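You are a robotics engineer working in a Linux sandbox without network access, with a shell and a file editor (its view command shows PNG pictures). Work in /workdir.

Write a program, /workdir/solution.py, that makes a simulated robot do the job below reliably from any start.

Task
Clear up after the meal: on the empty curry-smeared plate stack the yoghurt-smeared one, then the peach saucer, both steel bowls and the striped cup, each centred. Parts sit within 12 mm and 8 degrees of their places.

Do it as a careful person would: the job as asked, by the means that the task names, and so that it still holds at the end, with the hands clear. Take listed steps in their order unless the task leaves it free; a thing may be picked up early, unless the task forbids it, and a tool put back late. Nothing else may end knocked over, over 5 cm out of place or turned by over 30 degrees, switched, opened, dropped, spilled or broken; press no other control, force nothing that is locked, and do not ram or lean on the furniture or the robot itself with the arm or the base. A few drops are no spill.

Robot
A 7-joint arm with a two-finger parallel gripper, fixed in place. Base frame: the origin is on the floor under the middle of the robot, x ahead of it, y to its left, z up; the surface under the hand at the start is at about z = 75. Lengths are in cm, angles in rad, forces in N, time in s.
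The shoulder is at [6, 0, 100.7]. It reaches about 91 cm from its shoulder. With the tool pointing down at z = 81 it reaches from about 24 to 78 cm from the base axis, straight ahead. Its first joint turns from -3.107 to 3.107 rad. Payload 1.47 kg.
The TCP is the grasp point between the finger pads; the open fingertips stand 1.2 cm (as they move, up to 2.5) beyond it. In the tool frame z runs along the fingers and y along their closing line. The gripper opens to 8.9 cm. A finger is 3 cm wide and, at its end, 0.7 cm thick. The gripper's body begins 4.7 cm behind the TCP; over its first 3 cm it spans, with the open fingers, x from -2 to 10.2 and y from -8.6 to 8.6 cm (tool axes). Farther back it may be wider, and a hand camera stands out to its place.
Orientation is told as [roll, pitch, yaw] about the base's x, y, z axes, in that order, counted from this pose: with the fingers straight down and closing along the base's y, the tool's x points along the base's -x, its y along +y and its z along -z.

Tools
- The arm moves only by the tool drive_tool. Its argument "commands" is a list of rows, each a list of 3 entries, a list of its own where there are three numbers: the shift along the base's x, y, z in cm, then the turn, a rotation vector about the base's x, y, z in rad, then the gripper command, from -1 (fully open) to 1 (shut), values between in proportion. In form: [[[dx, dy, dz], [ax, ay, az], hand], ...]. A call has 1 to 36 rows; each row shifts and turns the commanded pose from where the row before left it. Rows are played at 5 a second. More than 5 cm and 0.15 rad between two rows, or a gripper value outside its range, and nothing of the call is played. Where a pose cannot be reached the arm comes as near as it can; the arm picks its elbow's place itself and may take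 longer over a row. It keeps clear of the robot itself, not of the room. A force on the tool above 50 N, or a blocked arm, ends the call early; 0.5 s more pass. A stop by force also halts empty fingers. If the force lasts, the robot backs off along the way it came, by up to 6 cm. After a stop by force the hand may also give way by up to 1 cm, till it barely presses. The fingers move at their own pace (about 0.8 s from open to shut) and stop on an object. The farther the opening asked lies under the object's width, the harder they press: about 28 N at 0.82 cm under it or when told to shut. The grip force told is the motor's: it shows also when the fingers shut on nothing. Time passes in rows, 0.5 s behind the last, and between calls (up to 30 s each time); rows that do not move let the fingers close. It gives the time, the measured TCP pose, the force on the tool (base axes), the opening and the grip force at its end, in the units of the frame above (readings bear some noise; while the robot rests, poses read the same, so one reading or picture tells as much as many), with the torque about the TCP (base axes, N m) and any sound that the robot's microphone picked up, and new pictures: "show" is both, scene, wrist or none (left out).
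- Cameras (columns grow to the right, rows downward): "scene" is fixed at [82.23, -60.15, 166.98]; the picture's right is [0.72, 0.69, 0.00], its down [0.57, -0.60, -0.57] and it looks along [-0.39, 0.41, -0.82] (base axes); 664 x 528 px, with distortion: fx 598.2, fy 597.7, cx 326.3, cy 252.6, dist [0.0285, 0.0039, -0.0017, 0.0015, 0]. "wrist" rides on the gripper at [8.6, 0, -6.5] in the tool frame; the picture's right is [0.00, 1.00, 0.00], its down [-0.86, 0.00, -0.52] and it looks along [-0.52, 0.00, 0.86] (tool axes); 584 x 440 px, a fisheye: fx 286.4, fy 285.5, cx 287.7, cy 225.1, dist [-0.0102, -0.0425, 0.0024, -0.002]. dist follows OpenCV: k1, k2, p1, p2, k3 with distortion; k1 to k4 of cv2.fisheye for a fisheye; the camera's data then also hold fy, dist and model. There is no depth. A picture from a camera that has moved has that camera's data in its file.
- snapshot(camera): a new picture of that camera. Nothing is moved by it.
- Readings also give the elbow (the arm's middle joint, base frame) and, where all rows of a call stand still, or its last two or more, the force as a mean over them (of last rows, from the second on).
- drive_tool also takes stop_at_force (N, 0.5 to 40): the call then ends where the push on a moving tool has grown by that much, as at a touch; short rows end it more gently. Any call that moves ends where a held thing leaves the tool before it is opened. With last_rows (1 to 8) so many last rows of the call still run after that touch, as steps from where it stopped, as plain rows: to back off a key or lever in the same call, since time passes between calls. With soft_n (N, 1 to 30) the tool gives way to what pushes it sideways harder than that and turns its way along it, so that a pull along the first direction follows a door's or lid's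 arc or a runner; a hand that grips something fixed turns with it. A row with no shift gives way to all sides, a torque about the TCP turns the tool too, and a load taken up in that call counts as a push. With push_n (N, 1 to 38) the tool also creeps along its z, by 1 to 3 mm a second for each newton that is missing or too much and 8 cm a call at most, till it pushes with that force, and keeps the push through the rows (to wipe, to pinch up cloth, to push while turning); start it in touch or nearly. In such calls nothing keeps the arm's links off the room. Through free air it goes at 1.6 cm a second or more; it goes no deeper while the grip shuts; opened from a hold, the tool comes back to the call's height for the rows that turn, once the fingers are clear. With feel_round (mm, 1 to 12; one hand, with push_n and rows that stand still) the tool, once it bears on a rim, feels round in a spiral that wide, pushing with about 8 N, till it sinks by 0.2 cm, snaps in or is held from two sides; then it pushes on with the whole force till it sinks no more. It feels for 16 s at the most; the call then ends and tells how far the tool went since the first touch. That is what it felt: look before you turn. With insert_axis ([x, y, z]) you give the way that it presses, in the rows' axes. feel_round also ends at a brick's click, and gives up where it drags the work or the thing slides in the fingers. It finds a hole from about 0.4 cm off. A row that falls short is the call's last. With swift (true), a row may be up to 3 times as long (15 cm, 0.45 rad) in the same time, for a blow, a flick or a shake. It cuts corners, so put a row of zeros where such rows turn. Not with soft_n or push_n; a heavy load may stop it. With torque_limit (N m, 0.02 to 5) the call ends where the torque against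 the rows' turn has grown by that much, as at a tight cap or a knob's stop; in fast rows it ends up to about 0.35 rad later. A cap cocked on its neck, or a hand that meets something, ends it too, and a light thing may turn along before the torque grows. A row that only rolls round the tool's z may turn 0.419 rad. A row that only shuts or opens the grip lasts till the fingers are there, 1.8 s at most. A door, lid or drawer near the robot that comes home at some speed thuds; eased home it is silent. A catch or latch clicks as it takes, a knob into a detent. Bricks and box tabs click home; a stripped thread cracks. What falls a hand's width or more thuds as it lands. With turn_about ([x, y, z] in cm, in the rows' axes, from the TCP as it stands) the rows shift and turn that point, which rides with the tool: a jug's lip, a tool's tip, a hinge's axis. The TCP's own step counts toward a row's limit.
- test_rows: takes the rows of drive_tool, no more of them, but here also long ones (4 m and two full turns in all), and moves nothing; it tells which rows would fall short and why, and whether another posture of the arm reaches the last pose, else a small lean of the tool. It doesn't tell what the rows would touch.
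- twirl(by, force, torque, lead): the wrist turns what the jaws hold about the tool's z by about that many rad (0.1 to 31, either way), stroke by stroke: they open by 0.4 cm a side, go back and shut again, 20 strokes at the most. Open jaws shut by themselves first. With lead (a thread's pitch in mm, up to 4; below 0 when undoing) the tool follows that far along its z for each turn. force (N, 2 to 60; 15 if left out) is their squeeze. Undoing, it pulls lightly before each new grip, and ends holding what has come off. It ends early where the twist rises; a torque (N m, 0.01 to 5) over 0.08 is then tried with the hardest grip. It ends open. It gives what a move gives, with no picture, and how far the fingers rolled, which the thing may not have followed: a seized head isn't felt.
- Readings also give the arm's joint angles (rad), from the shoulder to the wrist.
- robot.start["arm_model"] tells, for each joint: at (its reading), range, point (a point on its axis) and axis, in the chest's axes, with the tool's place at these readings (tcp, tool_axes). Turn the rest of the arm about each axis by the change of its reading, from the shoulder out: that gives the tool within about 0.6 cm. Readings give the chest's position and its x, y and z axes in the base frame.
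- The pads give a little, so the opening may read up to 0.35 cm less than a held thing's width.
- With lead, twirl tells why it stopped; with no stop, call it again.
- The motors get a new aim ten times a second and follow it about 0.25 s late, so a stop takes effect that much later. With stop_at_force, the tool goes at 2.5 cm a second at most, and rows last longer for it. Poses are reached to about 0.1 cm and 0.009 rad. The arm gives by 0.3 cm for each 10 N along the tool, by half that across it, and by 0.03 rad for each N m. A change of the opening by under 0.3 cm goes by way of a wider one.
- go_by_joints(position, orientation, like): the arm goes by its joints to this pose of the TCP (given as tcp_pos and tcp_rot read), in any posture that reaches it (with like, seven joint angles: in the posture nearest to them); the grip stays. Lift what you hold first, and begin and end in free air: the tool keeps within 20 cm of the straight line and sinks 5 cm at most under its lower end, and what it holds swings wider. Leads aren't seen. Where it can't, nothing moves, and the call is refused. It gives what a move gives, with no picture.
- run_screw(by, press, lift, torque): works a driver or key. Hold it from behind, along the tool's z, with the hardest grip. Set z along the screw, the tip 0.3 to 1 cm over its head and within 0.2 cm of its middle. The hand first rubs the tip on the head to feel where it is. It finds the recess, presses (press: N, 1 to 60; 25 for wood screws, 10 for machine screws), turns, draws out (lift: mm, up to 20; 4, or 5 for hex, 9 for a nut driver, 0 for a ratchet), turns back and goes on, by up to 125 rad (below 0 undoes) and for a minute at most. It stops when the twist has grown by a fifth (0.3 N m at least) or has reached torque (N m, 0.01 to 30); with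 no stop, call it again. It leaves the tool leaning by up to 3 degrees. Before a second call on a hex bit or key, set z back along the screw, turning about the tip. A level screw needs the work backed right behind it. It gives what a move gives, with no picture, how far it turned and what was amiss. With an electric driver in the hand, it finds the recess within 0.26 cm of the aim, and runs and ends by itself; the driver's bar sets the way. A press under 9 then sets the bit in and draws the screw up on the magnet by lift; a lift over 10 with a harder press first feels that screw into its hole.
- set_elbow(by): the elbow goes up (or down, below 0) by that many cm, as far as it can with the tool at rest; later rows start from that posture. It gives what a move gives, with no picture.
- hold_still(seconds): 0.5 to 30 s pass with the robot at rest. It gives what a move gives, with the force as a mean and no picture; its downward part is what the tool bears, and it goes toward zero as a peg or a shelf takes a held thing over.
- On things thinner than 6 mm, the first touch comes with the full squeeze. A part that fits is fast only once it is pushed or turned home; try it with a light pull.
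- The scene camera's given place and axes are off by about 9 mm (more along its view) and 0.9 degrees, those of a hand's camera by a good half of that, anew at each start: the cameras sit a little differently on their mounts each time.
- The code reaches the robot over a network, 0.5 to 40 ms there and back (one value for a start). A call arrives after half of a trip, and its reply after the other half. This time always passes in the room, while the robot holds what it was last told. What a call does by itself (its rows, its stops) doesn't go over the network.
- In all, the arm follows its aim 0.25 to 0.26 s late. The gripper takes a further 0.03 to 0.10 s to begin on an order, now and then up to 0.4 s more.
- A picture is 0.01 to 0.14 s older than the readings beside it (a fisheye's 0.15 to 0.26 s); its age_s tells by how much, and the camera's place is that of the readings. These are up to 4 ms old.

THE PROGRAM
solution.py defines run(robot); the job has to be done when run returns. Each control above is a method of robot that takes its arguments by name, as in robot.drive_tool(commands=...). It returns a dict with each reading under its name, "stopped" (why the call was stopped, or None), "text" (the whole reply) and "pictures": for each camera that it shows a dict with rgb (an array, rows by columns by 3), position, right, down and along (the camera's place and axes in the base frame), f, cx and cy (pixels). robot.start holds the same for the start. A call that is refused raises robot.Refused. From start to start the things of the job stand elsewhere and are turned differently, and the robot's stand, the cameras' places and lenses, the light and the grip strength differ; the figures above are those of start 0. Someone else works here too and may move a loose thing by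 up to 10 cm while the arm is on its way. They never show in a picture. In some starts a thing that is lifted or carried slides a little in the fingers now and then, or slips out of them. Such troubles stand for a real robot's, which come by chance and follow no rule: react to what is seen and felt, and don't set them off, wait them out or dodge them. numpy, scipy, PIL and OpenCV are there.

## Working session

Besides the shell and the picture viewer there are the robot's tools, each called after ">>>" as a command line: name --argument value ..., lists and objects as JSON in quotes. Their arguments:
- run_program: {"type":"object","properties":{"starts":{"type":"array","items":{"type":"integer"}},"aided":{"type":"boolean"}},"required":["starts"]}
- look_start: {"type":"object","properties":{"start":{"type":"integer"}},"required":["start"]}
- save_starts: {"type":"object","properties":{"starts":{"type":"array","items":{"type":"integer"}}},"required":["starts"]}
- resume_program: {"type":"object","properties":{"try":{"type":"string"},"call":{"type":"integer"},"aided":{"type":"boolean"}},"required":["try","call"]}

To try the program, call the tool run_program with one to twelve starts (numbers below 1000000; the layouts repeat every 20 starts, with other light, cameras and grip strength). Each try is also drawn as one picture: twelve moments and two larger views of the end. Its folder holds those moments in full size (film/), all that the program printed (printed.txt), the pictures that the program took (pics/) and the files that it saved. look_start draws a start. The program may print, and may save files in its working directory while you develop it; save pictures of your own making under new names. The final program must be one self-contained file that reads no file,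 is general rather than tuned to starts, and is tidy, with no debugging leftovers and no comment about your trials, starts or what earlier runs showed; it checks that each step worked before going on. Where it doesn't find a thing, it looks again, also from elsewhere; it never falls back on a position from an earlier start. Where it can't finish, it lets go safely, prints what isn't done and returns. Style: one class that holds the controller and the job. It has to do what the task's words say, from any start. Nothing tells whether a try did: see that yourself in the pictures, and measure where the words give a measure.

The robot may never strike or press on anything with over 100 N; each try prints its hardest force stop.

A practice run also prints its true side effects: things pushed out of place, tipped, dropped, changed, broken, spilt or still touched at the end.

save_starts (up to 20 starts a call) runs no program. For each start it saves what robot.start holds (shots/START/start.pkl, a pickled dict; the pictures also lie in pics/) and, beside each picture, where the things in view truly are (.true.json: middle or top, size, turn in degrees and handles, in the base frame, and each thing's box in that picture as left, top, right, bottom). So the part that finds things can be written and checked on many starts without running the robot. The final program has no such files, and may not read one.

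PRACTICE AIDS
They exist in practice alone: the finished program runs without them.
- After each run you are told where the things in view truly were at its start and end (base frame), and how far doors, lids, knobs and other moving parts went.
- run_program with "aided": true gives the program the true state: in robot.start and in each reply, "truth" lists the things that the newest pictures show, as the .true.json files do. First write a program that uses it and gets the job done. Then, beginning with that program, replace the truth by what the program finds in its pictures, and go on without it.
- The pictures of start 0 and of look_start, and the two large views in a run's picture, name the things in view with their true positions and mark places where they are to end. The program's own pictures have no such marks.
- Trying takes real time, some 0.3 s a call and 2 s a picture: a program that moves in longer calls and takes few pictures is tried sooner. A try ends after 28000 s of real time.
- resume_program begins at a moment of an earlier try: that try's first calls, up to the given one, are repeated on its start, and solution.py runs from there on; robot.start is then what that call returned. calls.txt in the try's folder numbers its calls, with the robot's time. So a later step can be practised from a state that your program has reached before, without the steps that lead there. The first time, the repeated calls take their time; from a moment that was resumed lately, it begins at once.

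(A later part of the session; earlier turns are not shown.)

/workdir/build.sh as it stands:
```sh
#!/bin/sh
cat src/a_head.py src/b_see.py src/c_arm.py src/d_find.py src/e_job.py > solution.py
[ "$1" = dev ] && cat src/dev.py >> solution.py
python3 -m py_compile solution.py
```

```bash
cd /workdir && grep -v '^  File\|^    \|^Trace\|^$' runs/010_start2/log.txt | sed -n '176,230p' | cut -c1-300; python3 tp.py > v/tp.txt 2>&1; cat v/tp.txt
```

```text
  HOVER True err [-0.09 -0.1   0.  ] tilt 0.0/0
   . drive t 264.9 dt 1.9 [59.59 -7.7  78.35] 1.98 [-1.1, -0.6, 0.5] q [-0.31  0.43  0.07  2.13  1.05  0.53 -0.38]   
  find 51 first steel bowl q0.86 s0.86 seen0.83 d [-0.08  0.08  0.06]
  HOVER True err [-0.09 -0.1   0.  ] tilt 0.0/0
   . drive t 266.8 dt 1.9 [59.59 -7.7  78.33] 0.56 [1.1, -0.7, -0.2] q [-0.31  0.43  0.07  2.13  1.05  0.52 -0.38]   
   . drive t 268.7 dt 1.9 [59.59 -7.67 80.62] 0.56 [0.5, -0.2, -0.6] q [-0.27  0.38  0.03  2.13  0.94  0.55 -0.27]   
  HAND 52 [-0.2   0.22  0.1 ] 0.8 err [ 0.01  0.27 -0.11] tilt 1.0/1
   . drive t 275.9 dt 7.2 [41.62 -4.2  81.77] 0.56 [0.3, -0.1, -0.6] q [-0.35  0.05 -0.    2.49  0.62  0.9  -0.83]   
  HAND 53 [-0.33  0.16  0.07] 0.4 err [-0.32  0.2  -0.09] tilt 1.1/1
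   . drive t 283.6 dt 7.7 [30.   15.79 81.95] 0.56 [0.1, -0.9, -0.3] q [ 0.08 -0.5   0.41  3.03  1.3   0.6  -0.39]   
  HAND 54 [-0.25  0.14  0.13] 0.5 err [-0.2   0.28 -0.15] tilt 0.3/1
   . drive t 286.0 dt 2.4 [28.16 17.75 81.81] 0.56 [0.3, 0.9, -1.4] q [ 0.4  -0.52  0.25  3.08  1.33  0.45 -0.3 ]   ["row 4 (row 4: the arm would meet the robot's body; short by 0.5 cm and 0.0 rad)"]
TROUBLE first steel bowl ~~^^^^^^^^^^^^^^^^^^
RuntimeError: a pose was out of reach
   . drive t 286.8 dt 0.8 [28.18 17.76 81.9 ] 0.56 [-0.1, 1.2, -0.4] q [ 0.4  -0.52  0.25  3.08  1.32  0.46 -0.29]   ["row 1 (row 1: the arm would meet the robot's body; short by 0.7 cm and 0.0 rad)"]
   . drive t 289.4 dt 2.6 [28.3  17.74 78.35] 0.56 [0.3, -0.1, 1.0] q [ 0.43 -0.27  0.24  3.    1.68  0.37 -0.68]  stopped in row 11: the force on the tool changed by as much as was asked; the co 
   . drive t 291.0 dt 1.6 [28.3  17.74 78.35] 1.97 [0.0, -0.1, 0.6] q [ 0.43 -0.27  0.24  3.    1.68  0.37 -0.68]   
   . drive t 293.8 dt 2.8 [27.91 16.6  80.49] 1.97 [0.2, 0.2, -0.9] q [ 1.78 -0.81 -1.16  2.9   1.92 -0.41 -1.19]   
   . drive t 297.4 dt 3.6 [27.89 16.56 87.51] 1.97 [-0.2, 0.0, 0.3] q [ 1.78 -1.04 -0.98  2.78  2.16 -0.74 -1.35]   
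TROUBLE first steel bowl "solution.py", line 975, in locate
RuntimeError: there is no free way to a pose
   . drive t 299.0 dt 1.6 [27.89 16.56 87.51] 1.97 [-0.2, 0.0, 0.3] q [ 1.78 -1.04 -0.98  2.78  2.16 -0.74 -1.35]   
TROUBLE first steel bowl "solution.py", line 975, in locate
RuntimeError: there is no free way to a pose
   . drive t 300.6 dt 1.6 [27.89 16.56 87.51] 1.97 [0.1, 0.3, 0.2] q [ 1.78 -1.04 -0.98  2.78  2.16 -0.74 -1.35]   
TROUBLE first steel bowl "solution.py", line 975, in locate
RuntimeError: there is no free way to a pose
   . drive t 302.2 dt 1.6 [27.89 16.56 87.51] 1.97 [0.7, 0.5, -0.2] q [ 1.78 -1.04 -0.98  2.78  2.16 -0.74 -1.35]   
TROUBLE first steel bowl "solution.py", line 975, in locate
RuntimeError: there is no free way to a pose
   . drive t 303.8 dt 1.6 [27.89 16.56 87.51] 1.97 [-0.8, 0.5, -0.3] q [ 1.78 -1.04 -0.98  2.78  2.16 -0.74 -1.35]   
TROUBLE first steel bowl "solution.py", line 975, in locate
RuntimeError: there is no free way to a pose
   . drive t 305.4 dt 1.6 [27.89 16.56 87.51] 1.97 [-0.2, -0.1, -0.1] q [ 1.78 -1.04 -0.98  2.78  2.16 -0.74 -1.35]   
TROUBLE first steel bowl "solution.py", line 975, in locate
RuntimeError: there is no free way to a pose
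   . drive t 307.0 dt 1.6 [27.89 16.56 87.51] 1.97 [0.0, -0.8, 0.3] q [ 1.78 -1.04 -0.98  2.78  2.16 -0.74 -1.35]   
TROUBLE first steel bowl "solution.py", line 975, in locate
RuntimeError: there is no free way to a pose
   . drive t 308.6 dt 1.6 [27.89 16.56 87.51] 1.97 [0.3, 0.1, 0.4] q [ 1.78 -1.04 -0.98  2.78  2.16 -0.74 -1.35]   
real 508.1160497665405
 0 a -45 | pick 2.4 room-0.8/ 0.8/ 2.7 lift 4.4 n11 | pick 2.6 room 6.4/ 4.8/ 5.0 lift 4.6 n 9 | pick 2.7 room 5.0/ 3.4/ 6.8 lift 8.4 n25 | pick15.8 room 8.4/ 2.5/ 6.8 lift 8.4 n26 | pick 6.9 room 6.8/ 4.1/ 4.9 lift 6.5 n15 9
 1 a -45 | pick 2.4 room-0.8/ 0.8/ 2.7 lift 4.4 n11 | pick 4.6 room 7.2/ 3.9/ 5.0 lift 4.6 n 9 | pick 3.8 room 3.8/ 3.0/ 6.8 lift 8.4 n24 | pick15.8 room 8.4/ 2.9/ 6.8 lift 8.4 n27 | pick 6.8 room 6.7/ 4.0/ 4.9 lift 6.5 n15 9
 2 a   0 | pick 2.4 room-0.7/ 0.8/ 2.7 lift 4.5 n11 | pick 0.1 room 7.1/ 2.9/ 2.9 lift 4.6 n 8 | pick 2.7 room 5.4/ 1.5/ 6.8 lift 8.4 n25 | pick10.5 room 8.4/ 3.2/ 6.5 lift 8.4 n26 | pick 6.7 room 6.7/ 3.7/ 6.1 lift 6.5 n15 9
 3 a   0 | pick 2.4 room-0.8/ 0.8/ 2.7 lift 4.5 n12 | pick 3.1 room 7.2/ 3.1/ 3.1 lift 4.6 n 8 | pick 2.7 room 3.5/ 1.8/ 6.8 lift 8.4 n25 | pick15.8 room 8.4/ 3.6/ 7.2 lift 8.4 n26 | pick 6.7 room 5.8/ 3.1/ 3.7 lift 6.5 n15 9
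 4 a   0 | pick 2.4 room-0.4/ 0.8/ 2.7 lift 4.5 n12 | pick 3.3 room 7.2/ 3.1/ 3.1 lift 4.6 n 8 | pick 2.7 room 5.4/ 1.3/ 6.8 lift 8.4 n27 | pick14.1 room 8.4/ 3.2/ 7.2 lift 8.4 n25 | pick 4.0 room 4.0/ 3.2/ 6.1 lift 6.5 n15 9
 5 a -45 | pick 4.0 room-0.8/ 0.8/ 2.7 lift 4.4 n11 | pick 1.5 room 7.9/ 3.5/ 5.0 lift 4.6 n 9 | pick 2.7 room 3.8/ 2.7/ 7.2 lift 8.4 n25 | pick13.6 room 8.4/ 2.7/ 7.2 lift 8.4 n25 | pick 6.9 room 6.9/ 4.1/ 4.9 lift 6.5 n15 9
 6 a -45 | pick 2.4 room-0.9/ 0.8/ 2.7 lift 4.5 n11 | pick 4.1 room 6.6/ 5.0/ 5.0 lift 4.6 n 9 | pick 2.7 room 6.3/ 2.5/ 6.8 lift 8.4 n27 | pick15.8 room 8.4/ 3.0/ 6.8 lift 8.4 n26 | pick 6.8 room 6.7/ 4.1/ 4.9 lift 6.5 n15 9
 7 a   0 | pick 2.4 room-0.8/ 0.8/ 2.7 lift 4.5 n11 | pick 1.1 room 7.1/ 2.9/ 2.9 lift 4.6 n 9 | pick 4.0 room 2.6/ 1.6/ 6.8 lift 8.4 n22 | pick13.8 room 8.4/ 4.0/ 7.2 lift 8.4 n26 | pick 6.5 room 6.9/ 3.7/ 6.1 lift 6.5 n15 9
 8 a   0 | pick 2.4 room-0.8/ 0.8/ 2.7 lift 4.5 n12 | pick 4.9 room 7.2/ 3.1/ 3.1 lift 4.6 n 9 | pick 2.7 room 3.9/ 1.2/ 6.8 lift 8.4 n25 | pick15.6 room 8.4/ 3.5/ 7.2 lift 8.4 n27 | pick 6.7 room 5.9/ 3.1/ 3.7 lift 6.5 n15 9
 9 a   0 | pick 2.4 room-0.8/ 0.8/ 2.7 lift 4.5 n11 | pick 3.2 room 7.2/ 3.0/ 3.0 lift 4.6 n10 | pick 2.7 room 3.7/ 1.7/ 6.8 lift 8.4 n24 | pick11.6 room 8.4/ 3.2/ 7.2 lift 8.4 n25 | pick 6.6 room 6.9/ 3.7/ 6.1 lift 6.5 n15 9
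10 a   0 | pick 2.4 room-0.8/ 0.8/ 2.7 lift 4.5 n11 | pick 2.3 room 7.3/ 2.9/ 2.9 lift 4.6 n 9 | pick 2.9 room 2.8/ 2.3/ 6.8 lift 8.4 n25 | pick11.3 room 8.4/ 4.0/ 7.2 lift 8.4 n25 | pick 6.6 room 6.9/ 3.7/ 6.1 lift 6.5 n15 9
11 a -45 | pick 4.0 room-0.8/ 0.8/ 2.7 lift 4.4 n11 | pick 2.9 room 7.2/ 3.5/ 5.0 lift 4.6 n 9 | pick 2.7 room 4.7/ 3.3/ 6.8 lift 8.4 n24 | pick15.8 room 8.4/ 2.4/ 6.8 lift 8.4 n25 | pick 6.9 room 6.8/ 3.7/ 4.7 lift 6.5 n15 10
12 a -45 | pick 2.4 room-0.6/ 0.8/ 2.7 lift 4.4 n11 | pick 3.2 room 7.2/ 4.5/ 5.0 lift 4.6 n10 | pick 2.7 room 5.0/ 2.0/ 6.8 lift 7.5 n25 | pick15.8 room 8.4/ 2.3/ 6.8 lift 7.6 n26 | pick 7.8 room 7.2/ 3.7/ 4.7 lift 6.5 n15 10
13 a -45 | pick 4.0 room-0.8/ 0.8/ 2.7 lift 4.4 n11 | pick 0.4 room 5.7/ 5.0/ 5.0 lift 4.6 n 8 | pick 3.8 room 4.9/ 3.2/ 6.8 lift 8.4 n23 | pick15.8 room 8.4/ 2.6/ 6.8 lift 8.4 n26 | pick 6.9 room 6.8/ 4.0/ 4.9 lift 6.5 n15 10
14 a   0 | pick 2.4 room-0.8/ 0.8/ 2.7 lift 4.5 n12 | pick 4.3 room 7.2/ 3.1/ 3.1 lift 4.6 n 9 | pick 2.7 room 3.4/ 1.7/ 6.8 lift 8.4 n24 | pick15.8 room 8.4/ 3.3/ 7.2 lift 8.4 n26 | pick 6.7 room 5.9/ 3.1/ 3.7 lift 6.5 n15 10
15 a -45 | pick 2.4 room-1.0/ 0.8/ 2.7 lift 4.8 n11 | pick 4.8 room 7.2/ 3.7/ 5.0 lift 4.6 n 9 | pick 4.0 room 2.1/ 2.8/ 7.2 lift 8.4 n23 | pick 9.6 room 8.4/ 3.2/ 7.2 lift 8.4 n26 | pick 6.3 room 6.5/ 3.8/ 6.1 lift 6.5 n15 9
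16 a -90 | pick 4.0 room-0.8/ 0.8/ 2.7 lift 4.5 n11 | pick 1.2 room 7.2/ 3.6/ 5.0 lift 4.6 n 9 | pick 2.9 room 4.7/ 2.7/ 6.8 lift 8.4 n22 | pick12.9 room 8.4/ 2.5/ 6.8 lift 8.4 n25 | pick 6.6 room 6.9/ 3.8/ 6.1 lift 6.5 n15 9
17 a -45 | pick 2.4 room-0.9/ 0.8/ 2.7 lift 4.5 n11 | pick 3.1 room 7.1/ 5.0/ 5.0 lift 4.6 n10 | pick 2.7 room 4.6/ 3.3/ 6.8 lift 8.4 n25 | pick15.8 room 8.4/ 3.3/ 6.8 lift 8.4 n27 | pick 6.0 room 5.9/ 3.7/ 5.1 lift 6.5 n15 10
18 a   0 | pick 2.4 room-0.5/ 0.8/ 2.7 lift 4.5 n11 | pick-0.2 room 6.9/ 2.9/ 2.9 lift 4.6 n 8 | pick 2.7 room 4.7/ 1.6/ 6.8 lift 7.3 n24 | pick 8.0 room 8.4/ 3.2/ 6.5 lift 8.4 n25 | pick 7.2 room 7.2/ 3.8/ 6.1 lift 6.5 n15 10
19 a -45 | pick 2.4 room-0.9/ 0.8/ 2.7 lift 4.5 n11 | pick 4.2 room 6.8/ 3.5/ 5.0 lift 4.6 n 9 | pick 2.7 room 6.3/ 2.8/ 6.8 lift 8.4 n25 | pick15.8 room 8.4/ 2.8/ 6.8 lift 8.4 n27 | pick 6.8 room 6.7/ 4.1/ 4.9 lift 6.5 n15 10
```

```bash
cd /workdir && grep 'INSPECT\|LETGO\|NUDGE\|RuntimeError\|GRIP' runs/010_start5/log.txt | cut -c1-200; cat runs/010_start5/printed.txt; ls runs/010_start5
```

```text
INSPECT yoghurt plate [ 52.3  -10.68  77.52] [18.72  0.  ] err [-0.1  -0.08 -0.02] tilt 0.0/0 | base err [-0.15 -0.08 -0.02] tilt 0.0/0
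  GRIP 120 -1 
  LETGO [ 0.22 -0.31  1.15]
INSPECT yoghurt plate [65.56  2.46 78.32] [0.21 1.  ] err [-0.13 -0.15  0.09] tilt 1.0/1 | base err [-0.14 -0.04 -0.02] tilt 0.0/0
INSPECT peach saucer [86.29  0.27 76.95] [20.88  0.  ] err [-0.11 -0.13 -0.  ] tilt 0.0/0 | base err [-0.13 -0.15  0.09] tilt 1.0/1
  GRIP 135 -1 
  LETGO [ 0.15 -0.19  0.7 ]
INSPECT peach saucer [65.33  2.83 78.03] [0.4  0.78] err [-0.08  0.03 -0.03] tilt 0.8/0 | base err [-0.14  0.04  0.09] tilt 1.0/0
INSPECT first steel bowl [ 57.7  -48.18  77.84] [51.37  0.  ] err [-0.2   0.12  0.  ] tilt 0.0/0 | base err [-0.14  0.04  0.09] tilt 1.0/0
  GRIP 180 1 
    raise RuntimeError(f"the {dish.name} has been moved")
RuntimeError: the first steel bowl has been moved
INSPECT first steel bowl [ 61.87 -53.6   77.84] [56.29  0.  ] err [-0.13  0.1   0.  ] tilt 0.0/0 | base err [-0.14  0.04  0.09] tilt 1.0/0
  GRIP 165 1 
  LETGO [-0.   -0.07 -0.02]
INSPECT first steel bowl [65.36  2.47 79.57] [0.4  1.45] err [-0.06  0.04  0.03] tilt 1.4/0 | base err [-0.01  0.01  0.09] tilt 1.0/0
INSPECT second steel bowl [ 21.47 -37.87  77.84] [59.93  0.  ] err [-0.23 -0.07  0.  ] tilt 0.0/0 | base err [-0.01  0.01  0.09] tilt 1.0/0
  GRIP 165 1 
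  LETGO [-0.02 -0.05  1.03]
INSPECT second steel bowl [65.84  2.4  80.34] [ 0.17 10.15] err [-0.1  -0.2  -0.07] tilt 10.2/7 | base err [-0.23 -0.17  0.09] tilt 1.0/0
NUDGE second steel bowl
INSPECT second steel bowl [65.94  2.43 80.5 ] [0.36 6.02] err [0.04 0.02 0.17] tilt 6.0/3 | base err [-0.12 -0.05  0.09] tilt 1.0/0
NUDGE second steel bowl
INSPECT second steel bowl [65.81  2.42 80.14] [0.27 2.21] err [-0.01 -0.03  0.  ] tilt 2.2/1 | base err [-0.11  0.08  0.09] tilt 1.0/0
INSPECT striped cup [ 40.12 -20.78  81.9 ] [34.66  0.  ] err [-0.25 -0.09 -0.01] tilt 0.0/0 handle [237.]/-125.0 | base err [-0.11  0.08  0.09] tilt 1.0/0
  GRIP 330 0 [234.]
    raise RuntimeError("the stack isn't to be seen")
RuntimeError: the stack isn't to be seen
  LETGO [-25.48 -23.47  -2.56]
INSPECT striped cup [ 39.74 -21.12  81.9 ] [35.21  0.  ] err [-0.18 -0.07 -0.01] tilt 0.0/0 handle [234.]/-95.0 | base err [-0.07  0.09  0.09] tilt 1.0/0
  GRIP 330 0 [234.]
    raise RuntimeError("the stack isn't to be seen")
RuntimeError: the stack isn't to be seen
  LETGO [-25.8  -23.82  -2.58]
INSPECT striped cup [ 39.54 -21.64  82.22] [35.64  0.42] err [-0.04 -0.26  0.31] tilt 0.4/0 handle [234.]/-64.0 | base err [-0.12  0.1   0.09] tilt 1.0/0
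  GRIP 330 0 [234.]
  LETGO [ 0.09 -0.03  0.54]
INSPECT striped cup [65.52  1.85 84.48] [0.75 2.22] err [-0.1  -0.12 -0.12] tilt 2.2/0 handle [234.]/-36.0 | base err [-0.12 -0.02  0.09] tilt 1.0/0
  GRIP 270 0 [ 39. 171. 324.]
  LETGO [ 0.13 -0.08  0.03]
INSPECT striped cup [65.6   2.3  84.48] [0.34 0.8 ] err [-0.08 -0.04 -0.13] tilt 0.8/0 handle [ 39. 171. 324.]/-37.0 | base err [-0.16  0.03  0.09] tilt 1.0/0
first steel bowl: the first steel bowl has been moved
striped cup: the stack isn't to be seen
striped cup: the stack isn't to be seen
All dishes are stacked on the curry plate.
calls.txt
film
film.png
log.pkl
log.txt
pics
printed.txt
solution.py
```

```bash
cd /workdir && ls -la src && mkdir -p bak && cp -r src bak/src_010 && cat > solution.py <<'EOF'
import numpy as np
def run(robot):
    def row(d,t=(0,0,0)): return [list(d),list(t),-1]
    p=np.array(robot.start['tcp_pos'])
    r=robot.test_rows(commands=[row((30-p[0],-p[1],83-p[2]))]+[row((-2,0,0))]*8)
    print({k:v for k,v in r.items() if k!='pictures'})
    r=robot.test_rows(commands=[row((30-p[0],-p[1],83-p[2]))]+[row((2,0,0))]*8)
    print({k:v for k,v in r.items() if k!='pictures'})
    r=robot.test_rows(commands=[row((30-p[0],-p[1],83-p[2]))]+[row((0,0,0),(0,-0.1,0))]*8+[row((10,0,0))])
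    print({k:v for k,v in r.items() if k!='pictures'})
    r=robot.set_elbow(by=-15)
    print({k:v for k,v in r.items() if k not in('pictures','text')})
    r=robot.set_elbow(by=30)
    print({k:v for k,v in r.items() if k not in('pictures',)})
EOF
```

```text
total 96
drwxr-xr-x  2 agent agent  4096 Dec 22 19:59 .
drwxr-xr-x 10 agent agent  4096 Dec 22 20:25 ..
-rw-r--r--  1 agent agent 11114 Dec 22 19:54 a_head.py
-rw-r--r--  1 agent agent 10150 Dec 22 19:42 b_see.py
-rw-r--r--  1 agent agent 18893 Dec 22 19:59 c_arm.py
-rw-r--r--  1 agent agent 12533 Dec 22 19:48 d_find.py
-rw-r--r--  1 agent agent  3679 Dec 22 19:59 dev.py
-rw-r--r--  1 agent agent  6171 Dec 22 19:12 dev_aided.py
-rw-r--r--  1 agent agent 13920 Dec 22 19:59 e_job.py
```

>>> run_program --starts '[2]' --aided true

```text
start 2: the program ran to its end; ended at 4 s after 5 calls; force stops 0; side effects: none; picture: runs/011_start2/film.png
truly, at the start (base frame, cm): curry plate middle [29.6, 38.3, 76.4], turned -50.0 degrees; yoghurt plate middle [29.6, 19.5, 76.4], turned -15.0 degrees; peach saucer middle [42.8, 50.8, 76.1], turned -91.0 degrees; steel bowl middle [28.8, -24.9, 76.5], turned -78.0 degrees; steel bowl middle [63.1, -3.8, 76.5], turned -106.0 degrees; striped cup middle [26.6, 2.7, 78.4], turned -85.0 degrees; jug lid middle [55.1, 13.0, 99.7], turned 2.0 degrees; jug lid middle [48.2, 29.8, 97.0], turned 28.0 degrees; water jug middle [52.9, 12.9, 86.9], turned 2.0 degrees; water jug middle [46.0, 28.6, 85.9], turned 28.0 degrees; paper scrap middle [32.5, -4.7, 75.1], its own corners [[32.8, -1.4, 75.0], [29.2, -5.5, 75.0], [32.3, -8.1, 75.0], [35.8, -3.9, 75.0]], 100% lying open; newspaper sheet middle [40.3, -11.1, 75.1], its own corners [[40.1, 1.8, 75.1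], [27.6, -8.8, 75.2], [40.5, -24.0, 75.0], [53.0, -13.4, 75.3]], 100% lying open
truly, at the end (base frame, cm): curry plate middle [29.6, 38.3, 76.4], turned -50.0 degrees; yoghurt plate middle [29.6, 19.5, 76.4], turned -15.0 degrees; peach saucer middle [42.8, 50.8, 76.1], turned -91.0 degrees; steel bowl middle [28.8, -24.9, 76.5], turned -78.0 degrees; steel bowl middle [63.1, -3.8, 76.5], turned -106.0 degrees; striped cup middle [26.6, 2.7, 78.4], turned -85.0 degrees; jug lid middle [55.1, 13.0, 99.7], turned 2.0 degrees; jug lid middle [48.2, 29.8, 97.0], turned 28.0 degrees; water jug middle [52.9, 12.9, 86.9], turned 2.0 degrees; water jug middle [46.0, 28.6, 85.9], turned 28.0 degrees; paper scrap middle [32.5, -4.7, 75.1], its own corners [[32.8, -1.4, 75.0], [29.2, -5.5, 75.0], [32.3, -8.1, 75.0], [35.8, -3.9, 75.0]], 100% lying open; newspaper sheet middle [40.3, -11.1, 75.1], its own corners [[40.1, 1.8, 75.1], [27.6, -8.8, 75.2], [40.5, -24.0, 75.0], [53.0, -13.4, 75.3]], 100% lying open
\nchest axes: [[1.0, 0.0, 0.0], [0.0, 1.0, 0.0], [0.0, 0.0, 1.0]]', 'time_s': 3.6, 'tcp_pos': [36.53, 13.26, 103.24], 'tcp_rot': [0.0, 0.002, 0.0], 'contact_force': [0.8, -0.6, -0.2], 'wrist_torque': [0.0, -0.01, -0.02], 'finger_gap': 8.89, 'finger_force': 0.0, 'joint angles': [0.681, -0.511, -0.218, 2.318, -0.108, 1.326, -2.625], 'elbow': [-0.7, -7.26, 128.7], 'out of reach, approached as far as the arm can': 'row 1', 'chest position': [0.0, 0.02, 100.69], 'chest axes': [[1.0, 0.0, 0.0], [0.0, 1.0, 0.0], [0.0, 0.0, 1.0]], 'truth': [{'name': 'curry plate', 'centre': [29.6, 38.3, 76.4], 'size': [18.5, 18.5, 2.8], 'yaw': -50.0, 'tilt': 0, 'foot_top_z': [75.0, 77.8]}, {'name': 'yoghurt plate', 'centre': [29.6, 19.5, 76.4], 'size': [18.5, 18.5, 2.8], 'yaw': -15.0, 'tilt':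 0, 'foot_top_z': [75.0, 77.8]}, {'name': 'peach saucer', 'centre': [42.8, 50.8, 76.1], 'size': [13.8, 13.8, 2.2], 'yaw': -91.0, 'tilt': 0, 'foot_top_z': [75.0, 77.2]}, {'name': 'steel bowl', 'centre': [28.8, -24.9, 76.5], 'size': [9.6, 9.6, 3.0], 'yaw': -78.0, 'tilt': 0, 'foot_top_z': [75.0, 78.0]}, {'name': 'steel bowl', 'centre': [63.1, -3.8, 76.5], 'size': [9.6, 9.6, 3.0], 'yaw': -106.0, 'tilt': 0, 'foot_top_z': [75.0, 78.0]}, {'name': 'striped cup', 'centre': [26.6, 2.7, 78.4], 'size': [9.9, 7.2, 6.8], 'yaw': -85.0, 'tilt': 0, 'foot_top_z': [75.0, 81.8]}, {'name': 'jug lid', 'centre': [55.1, 13.0, 99.7], 'size': [16.2, 16.2, 3.2], 'yaw': 2.0, 'tilt': 0, 'foot_top_z': [98.1, 101.3]}, {'name': 'jug lid', 'centre': [48.2, 29.8, 97.0], 'size': [18.2, 14.9, 2.9], 'yaw': 28.0, 'tilt': 0, 'foot_top_z': [95.5, 98.4]}, {'name': 'water jug', 'centre': [52.9, 12.9, 86.9], 'size': [24.1, 16.6, 23.9], 'yaw': 2.0, 'tilt': 0, 'foot_top_z': [75.0, 98.9], 'handles': [[41.5, 12.5, 90.0]]}, {'name': 'water jug', 'centre': [46.0, 28.6, 85.9], 'size': [22.9, 15.0, 21.8], 'yaw': 28.0, 'tilt': 0, 'foot_top_z': [75.0, 96.8], 'handles': [[36.4, 23.5, 89.0]]}, {'name': 'paper scrap', 'centre': [32.5, -4.7, 75.1], 'corners': [[35.8, -3.9, 75.0], [32.8, -1.4, 75.0], [29.2, -5.5, 75.0], [32.3, -8.1, 75.0]], 'top_z': 75.1, 'own_corners': [[32.8, -1.4, 75.0], [29.2, -5.5, 75.0], [32.3, -8.1, 75.0], [35.8, -3.9, 75.0]], 'lies_open': 1.0}, {'name': 'newspaper sheet', 'centre': [40.3, -11.1, 75.1], 'corners': [[53.0, -13.4, 75.3], [40.1, 1.8, 75.1], [27.6, -8.8, 75.2], [40.5, -24.0, 75.0]], 'top_z': 75.5, 'own_corners': [[40.1, 1.8, 75.1], [27.6, -8.8, 75.2], [40.5, -24.0, 75.0], [53.0, -13.4, 75.3]], 'lies_open': 1.0}]}
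```

```bash
cd /workdir && cut -c1-900 runs/011_start2/printed.txt; sh build.sh
```

```text
{'stopped': None, 'text': "would fall short: row 5, 6, 7, 8, 9 (row 5: the arm would meet the robot's body; short by 1.6 cm and 0.0 rad; no clear posture reaches the last pose from here)", 'would fall short': "row 5, 6, 7, 8, 9 (row 5: the arm would meet the robot's body; short by 1.6 cm and 0.0 rad; no clear posture reaches the last pose from here)", 'truth': [{'name': 'curry plate', 'centre': [29.6, 38.3, 76.4], 'size': [18.5, 18.5, 2.8], 'yaw': -50.0, 'tilt': 0, 'foot_top_z': [75.0, 77.8]}, {'name': 'yoghurt plate', 'centre': [29.6, 19.5, 76.4], 'size': [18.5, 18.5, 2.8], 'yaw': -15.0, 'tilt': 0, 'foot_top_z': [75.0, 77.8]}, {'name': 'peach saucer', 'centre': [42.8, 50.8, 76.1], 'size': [13.8, 13.8, 2.2], 'yaw': -91.0, 'tilt': 0, 'foot_top_z': [75.0, 77.2]}, {'name': 'steel bowl', 'centre': [28.8, -24.9, 76.5], 'size': [9.6, 9.6, 3.0], 'yaw': -78.0, 'tilt': 0, 'foot_top_z': [75.0, 78.
{'stopped': None, 'text': 'every row is in reach', 'every row is in reach': '', 'truth': [{'name': 'curry plate', 'centre': [29.6, 38.3, 76.4], 'size': [18.5, 18.5, 2.8], 'yaw': -50.0, 'tilt': 0, 'foot_top_z': [75.0, 77.8]}, {'name': 'yoghurt plate', 'centre': [29.6, 19.5, 76.4], 'size': [18.5, 18.5, 2.8], 'yaw': -15.0, 'tilt': 0, 'foot_top_z': [75.0, 77.8]}, {'name': 'peach saucer', 'centre': [42.8, 50.8, 76.1], 'size': [13.8, 13.8, 2.2], 'yaw': -91.0, 'tilt': 0, 'foot_top_z': [75.0, 77.2]}, {'name': 'steel bowl', 'centre': [28.8, -24.9, 76.5], 'size': [9.6, 9.6, 3.0], 'yaw': -78.0, 'tilt': 0, 'foot_top_z': [75.0, 78.0]}, {'name': 'steel bowl', 'centre': [63.1, -3.8, 76.5], 'size': [9.6, 9.6, 3.0], 'yaw': -106.0, 'tilt': 0, 'foot_top_z': [75.0, 78.0]}, {'name': 'striped cup', 'centre': [26.6, 2.7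, 78.4], 'size': [9.9, 7.2, 6.8], 'yaw': -85.0, 'tilt': 0, 'foot_top_z': [75.0, 81.8]}, {'na
{'stopped': None, 'text': 'would fall short: row 5, 6, 7, 8, 9, 10 (row 5: joint 4 at its end (1 is at the shoulder); short by 0.0 cm and 0.087 rad; another posture of the arm reaches the last pose)', 'would fall short': 'row 5, 6, 7, 8, 9, 10 (row 5: joint 4 at its end (1 is at the shoulder); short by 0.0 cm and 0.087 rad; another posture of the arm reaches the last pose)', 'truth': [{'name': 'curry plate', 'centre': [29.6, 38.3, 76.4], 'size': [18.5, 18.5, 2.8], 'yaw': -50.0, 'tilt': 0, 'foot_top_z': [75.0, 77.8]}, {'name': 'yoghurt plate', 'centre': [29.6, 19.5, 76.4], 'size': [18.5, 18.5, 2.8], 'yaw': -15.0, 'tilt': 0, 'foot_top_z': [75.0, 77.8]}, {'name': 'peach saucer', 'centre': [42.8, 50.8, 76.1], 'size': [13.8, 13.8, 2.2], 'yaw': -91.0, 'tilt': 0, 'foot_top_z': [75.0, 77.2]}, {'name': 'steel bowl', 'centre': [28.8, -24.9, 76.5], 'size': [9.6, 9.6, 3.0], 'yaw': -78.0, 'tilt': 0, 
{'stopped': None, 'time_s': 1.7, 'tcp_pos': [36.59, 13.28, 103.2], 'tcp_rot': [0.001, 0.0, 0.0], 'contact_force': [-0.1, -0.3, 0.8], 'wrist_torque': [-0.02, 0.0, -0.02], 'finger_gap': 8.89, 'finger_force': 0.1, 'joint angles': [1.986, -1.243, -0.876, 2.227, -0.86, 1.857, -1.841], 'elbow': [20.55, -22.7, 113.26], 'chest position': [0.01, 0.01, 100.69], 'chest axes': [[1.0, 0.0001, 0.0], [-0.0001, 1.0, 0.0], [0.0, 0.0, 1.0]], 'truth': [{'name': 'curry plate', 'centre': [29.6, 38.3, 76.4], 'size': [18.5, 18.5, 2.8], 'yaw': -50.0, 'tilt': 0, 'foot_top_z': [75.0, 77.8]}, {'name': 'yoghurt plate', 'centre': [29.6, 19.5, 76.4], 'size': [18.5, 18.5, 2.8], 'yaw': -15.0, 'tilt': 0, 'foot_top_z': [75.0, 77.8]}, {'name': 'peach saucer', 'centre': [42.8, 50.8, 76.1], 'size': [13.8, 13.8, 2.2], 'yaw': -91.0, 'tilt':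 0, 'foot_top_z': [75.0, 77.2]}, {'name': 'steel bowl', 'centre': [28.8, -24.9, 76.5], 
{'stopped': None, 'text': 'time_s: 3.6\ntcp_pos: [36.53, 13.26, 103.24]\ntcp_rot: [0.0, 0.002, 0.0]\ncontact_force: [0.8, -0.6, -0.2]\nwrist_torque: [0.0, -0.01, -0.02]\nfinger_gap: 8.89\nfinger_force: 0.0\njoint angles: [0.681, -0.511, -0.218, 2.318, -0.108, 1.326, -2.625]\nelbow: [-0.7, -7.26, 128.7]\nout of reach, approached as far as the arm can: row 1\nchest position: [0.0, 0.02, 100.69]\nchest axes: [[1.0, 0.0, 0.0], [0.0, 1.0, 0.0], [0.0, 0.0, 1.0]]', 'time_s': 3.6, 'tcp_pos': [36.53, 13.26, 103.24], 'tcp_rot': [0.0, 0.002, 0.0], 'contact_force': [0.8, -0.6, -0.2], 'wrist_torque': [0.0, -0.01, -0.02], 'finger_gap': 8.89, 'finger_force': 0.0, 'joint angles': [0.681, -0.511, -0.218, 2.318, -0.108, 1.326, -2.625], 'elbow': [-0.7, -7.26, 128.7], 'out of reach, approached as far as the arm can': 'row 1', 'chest position': [0.0, 0.02, 100.69], 'chest axes': [[1.0, 0.0, 0.0], [0.0, 1.0, 
```

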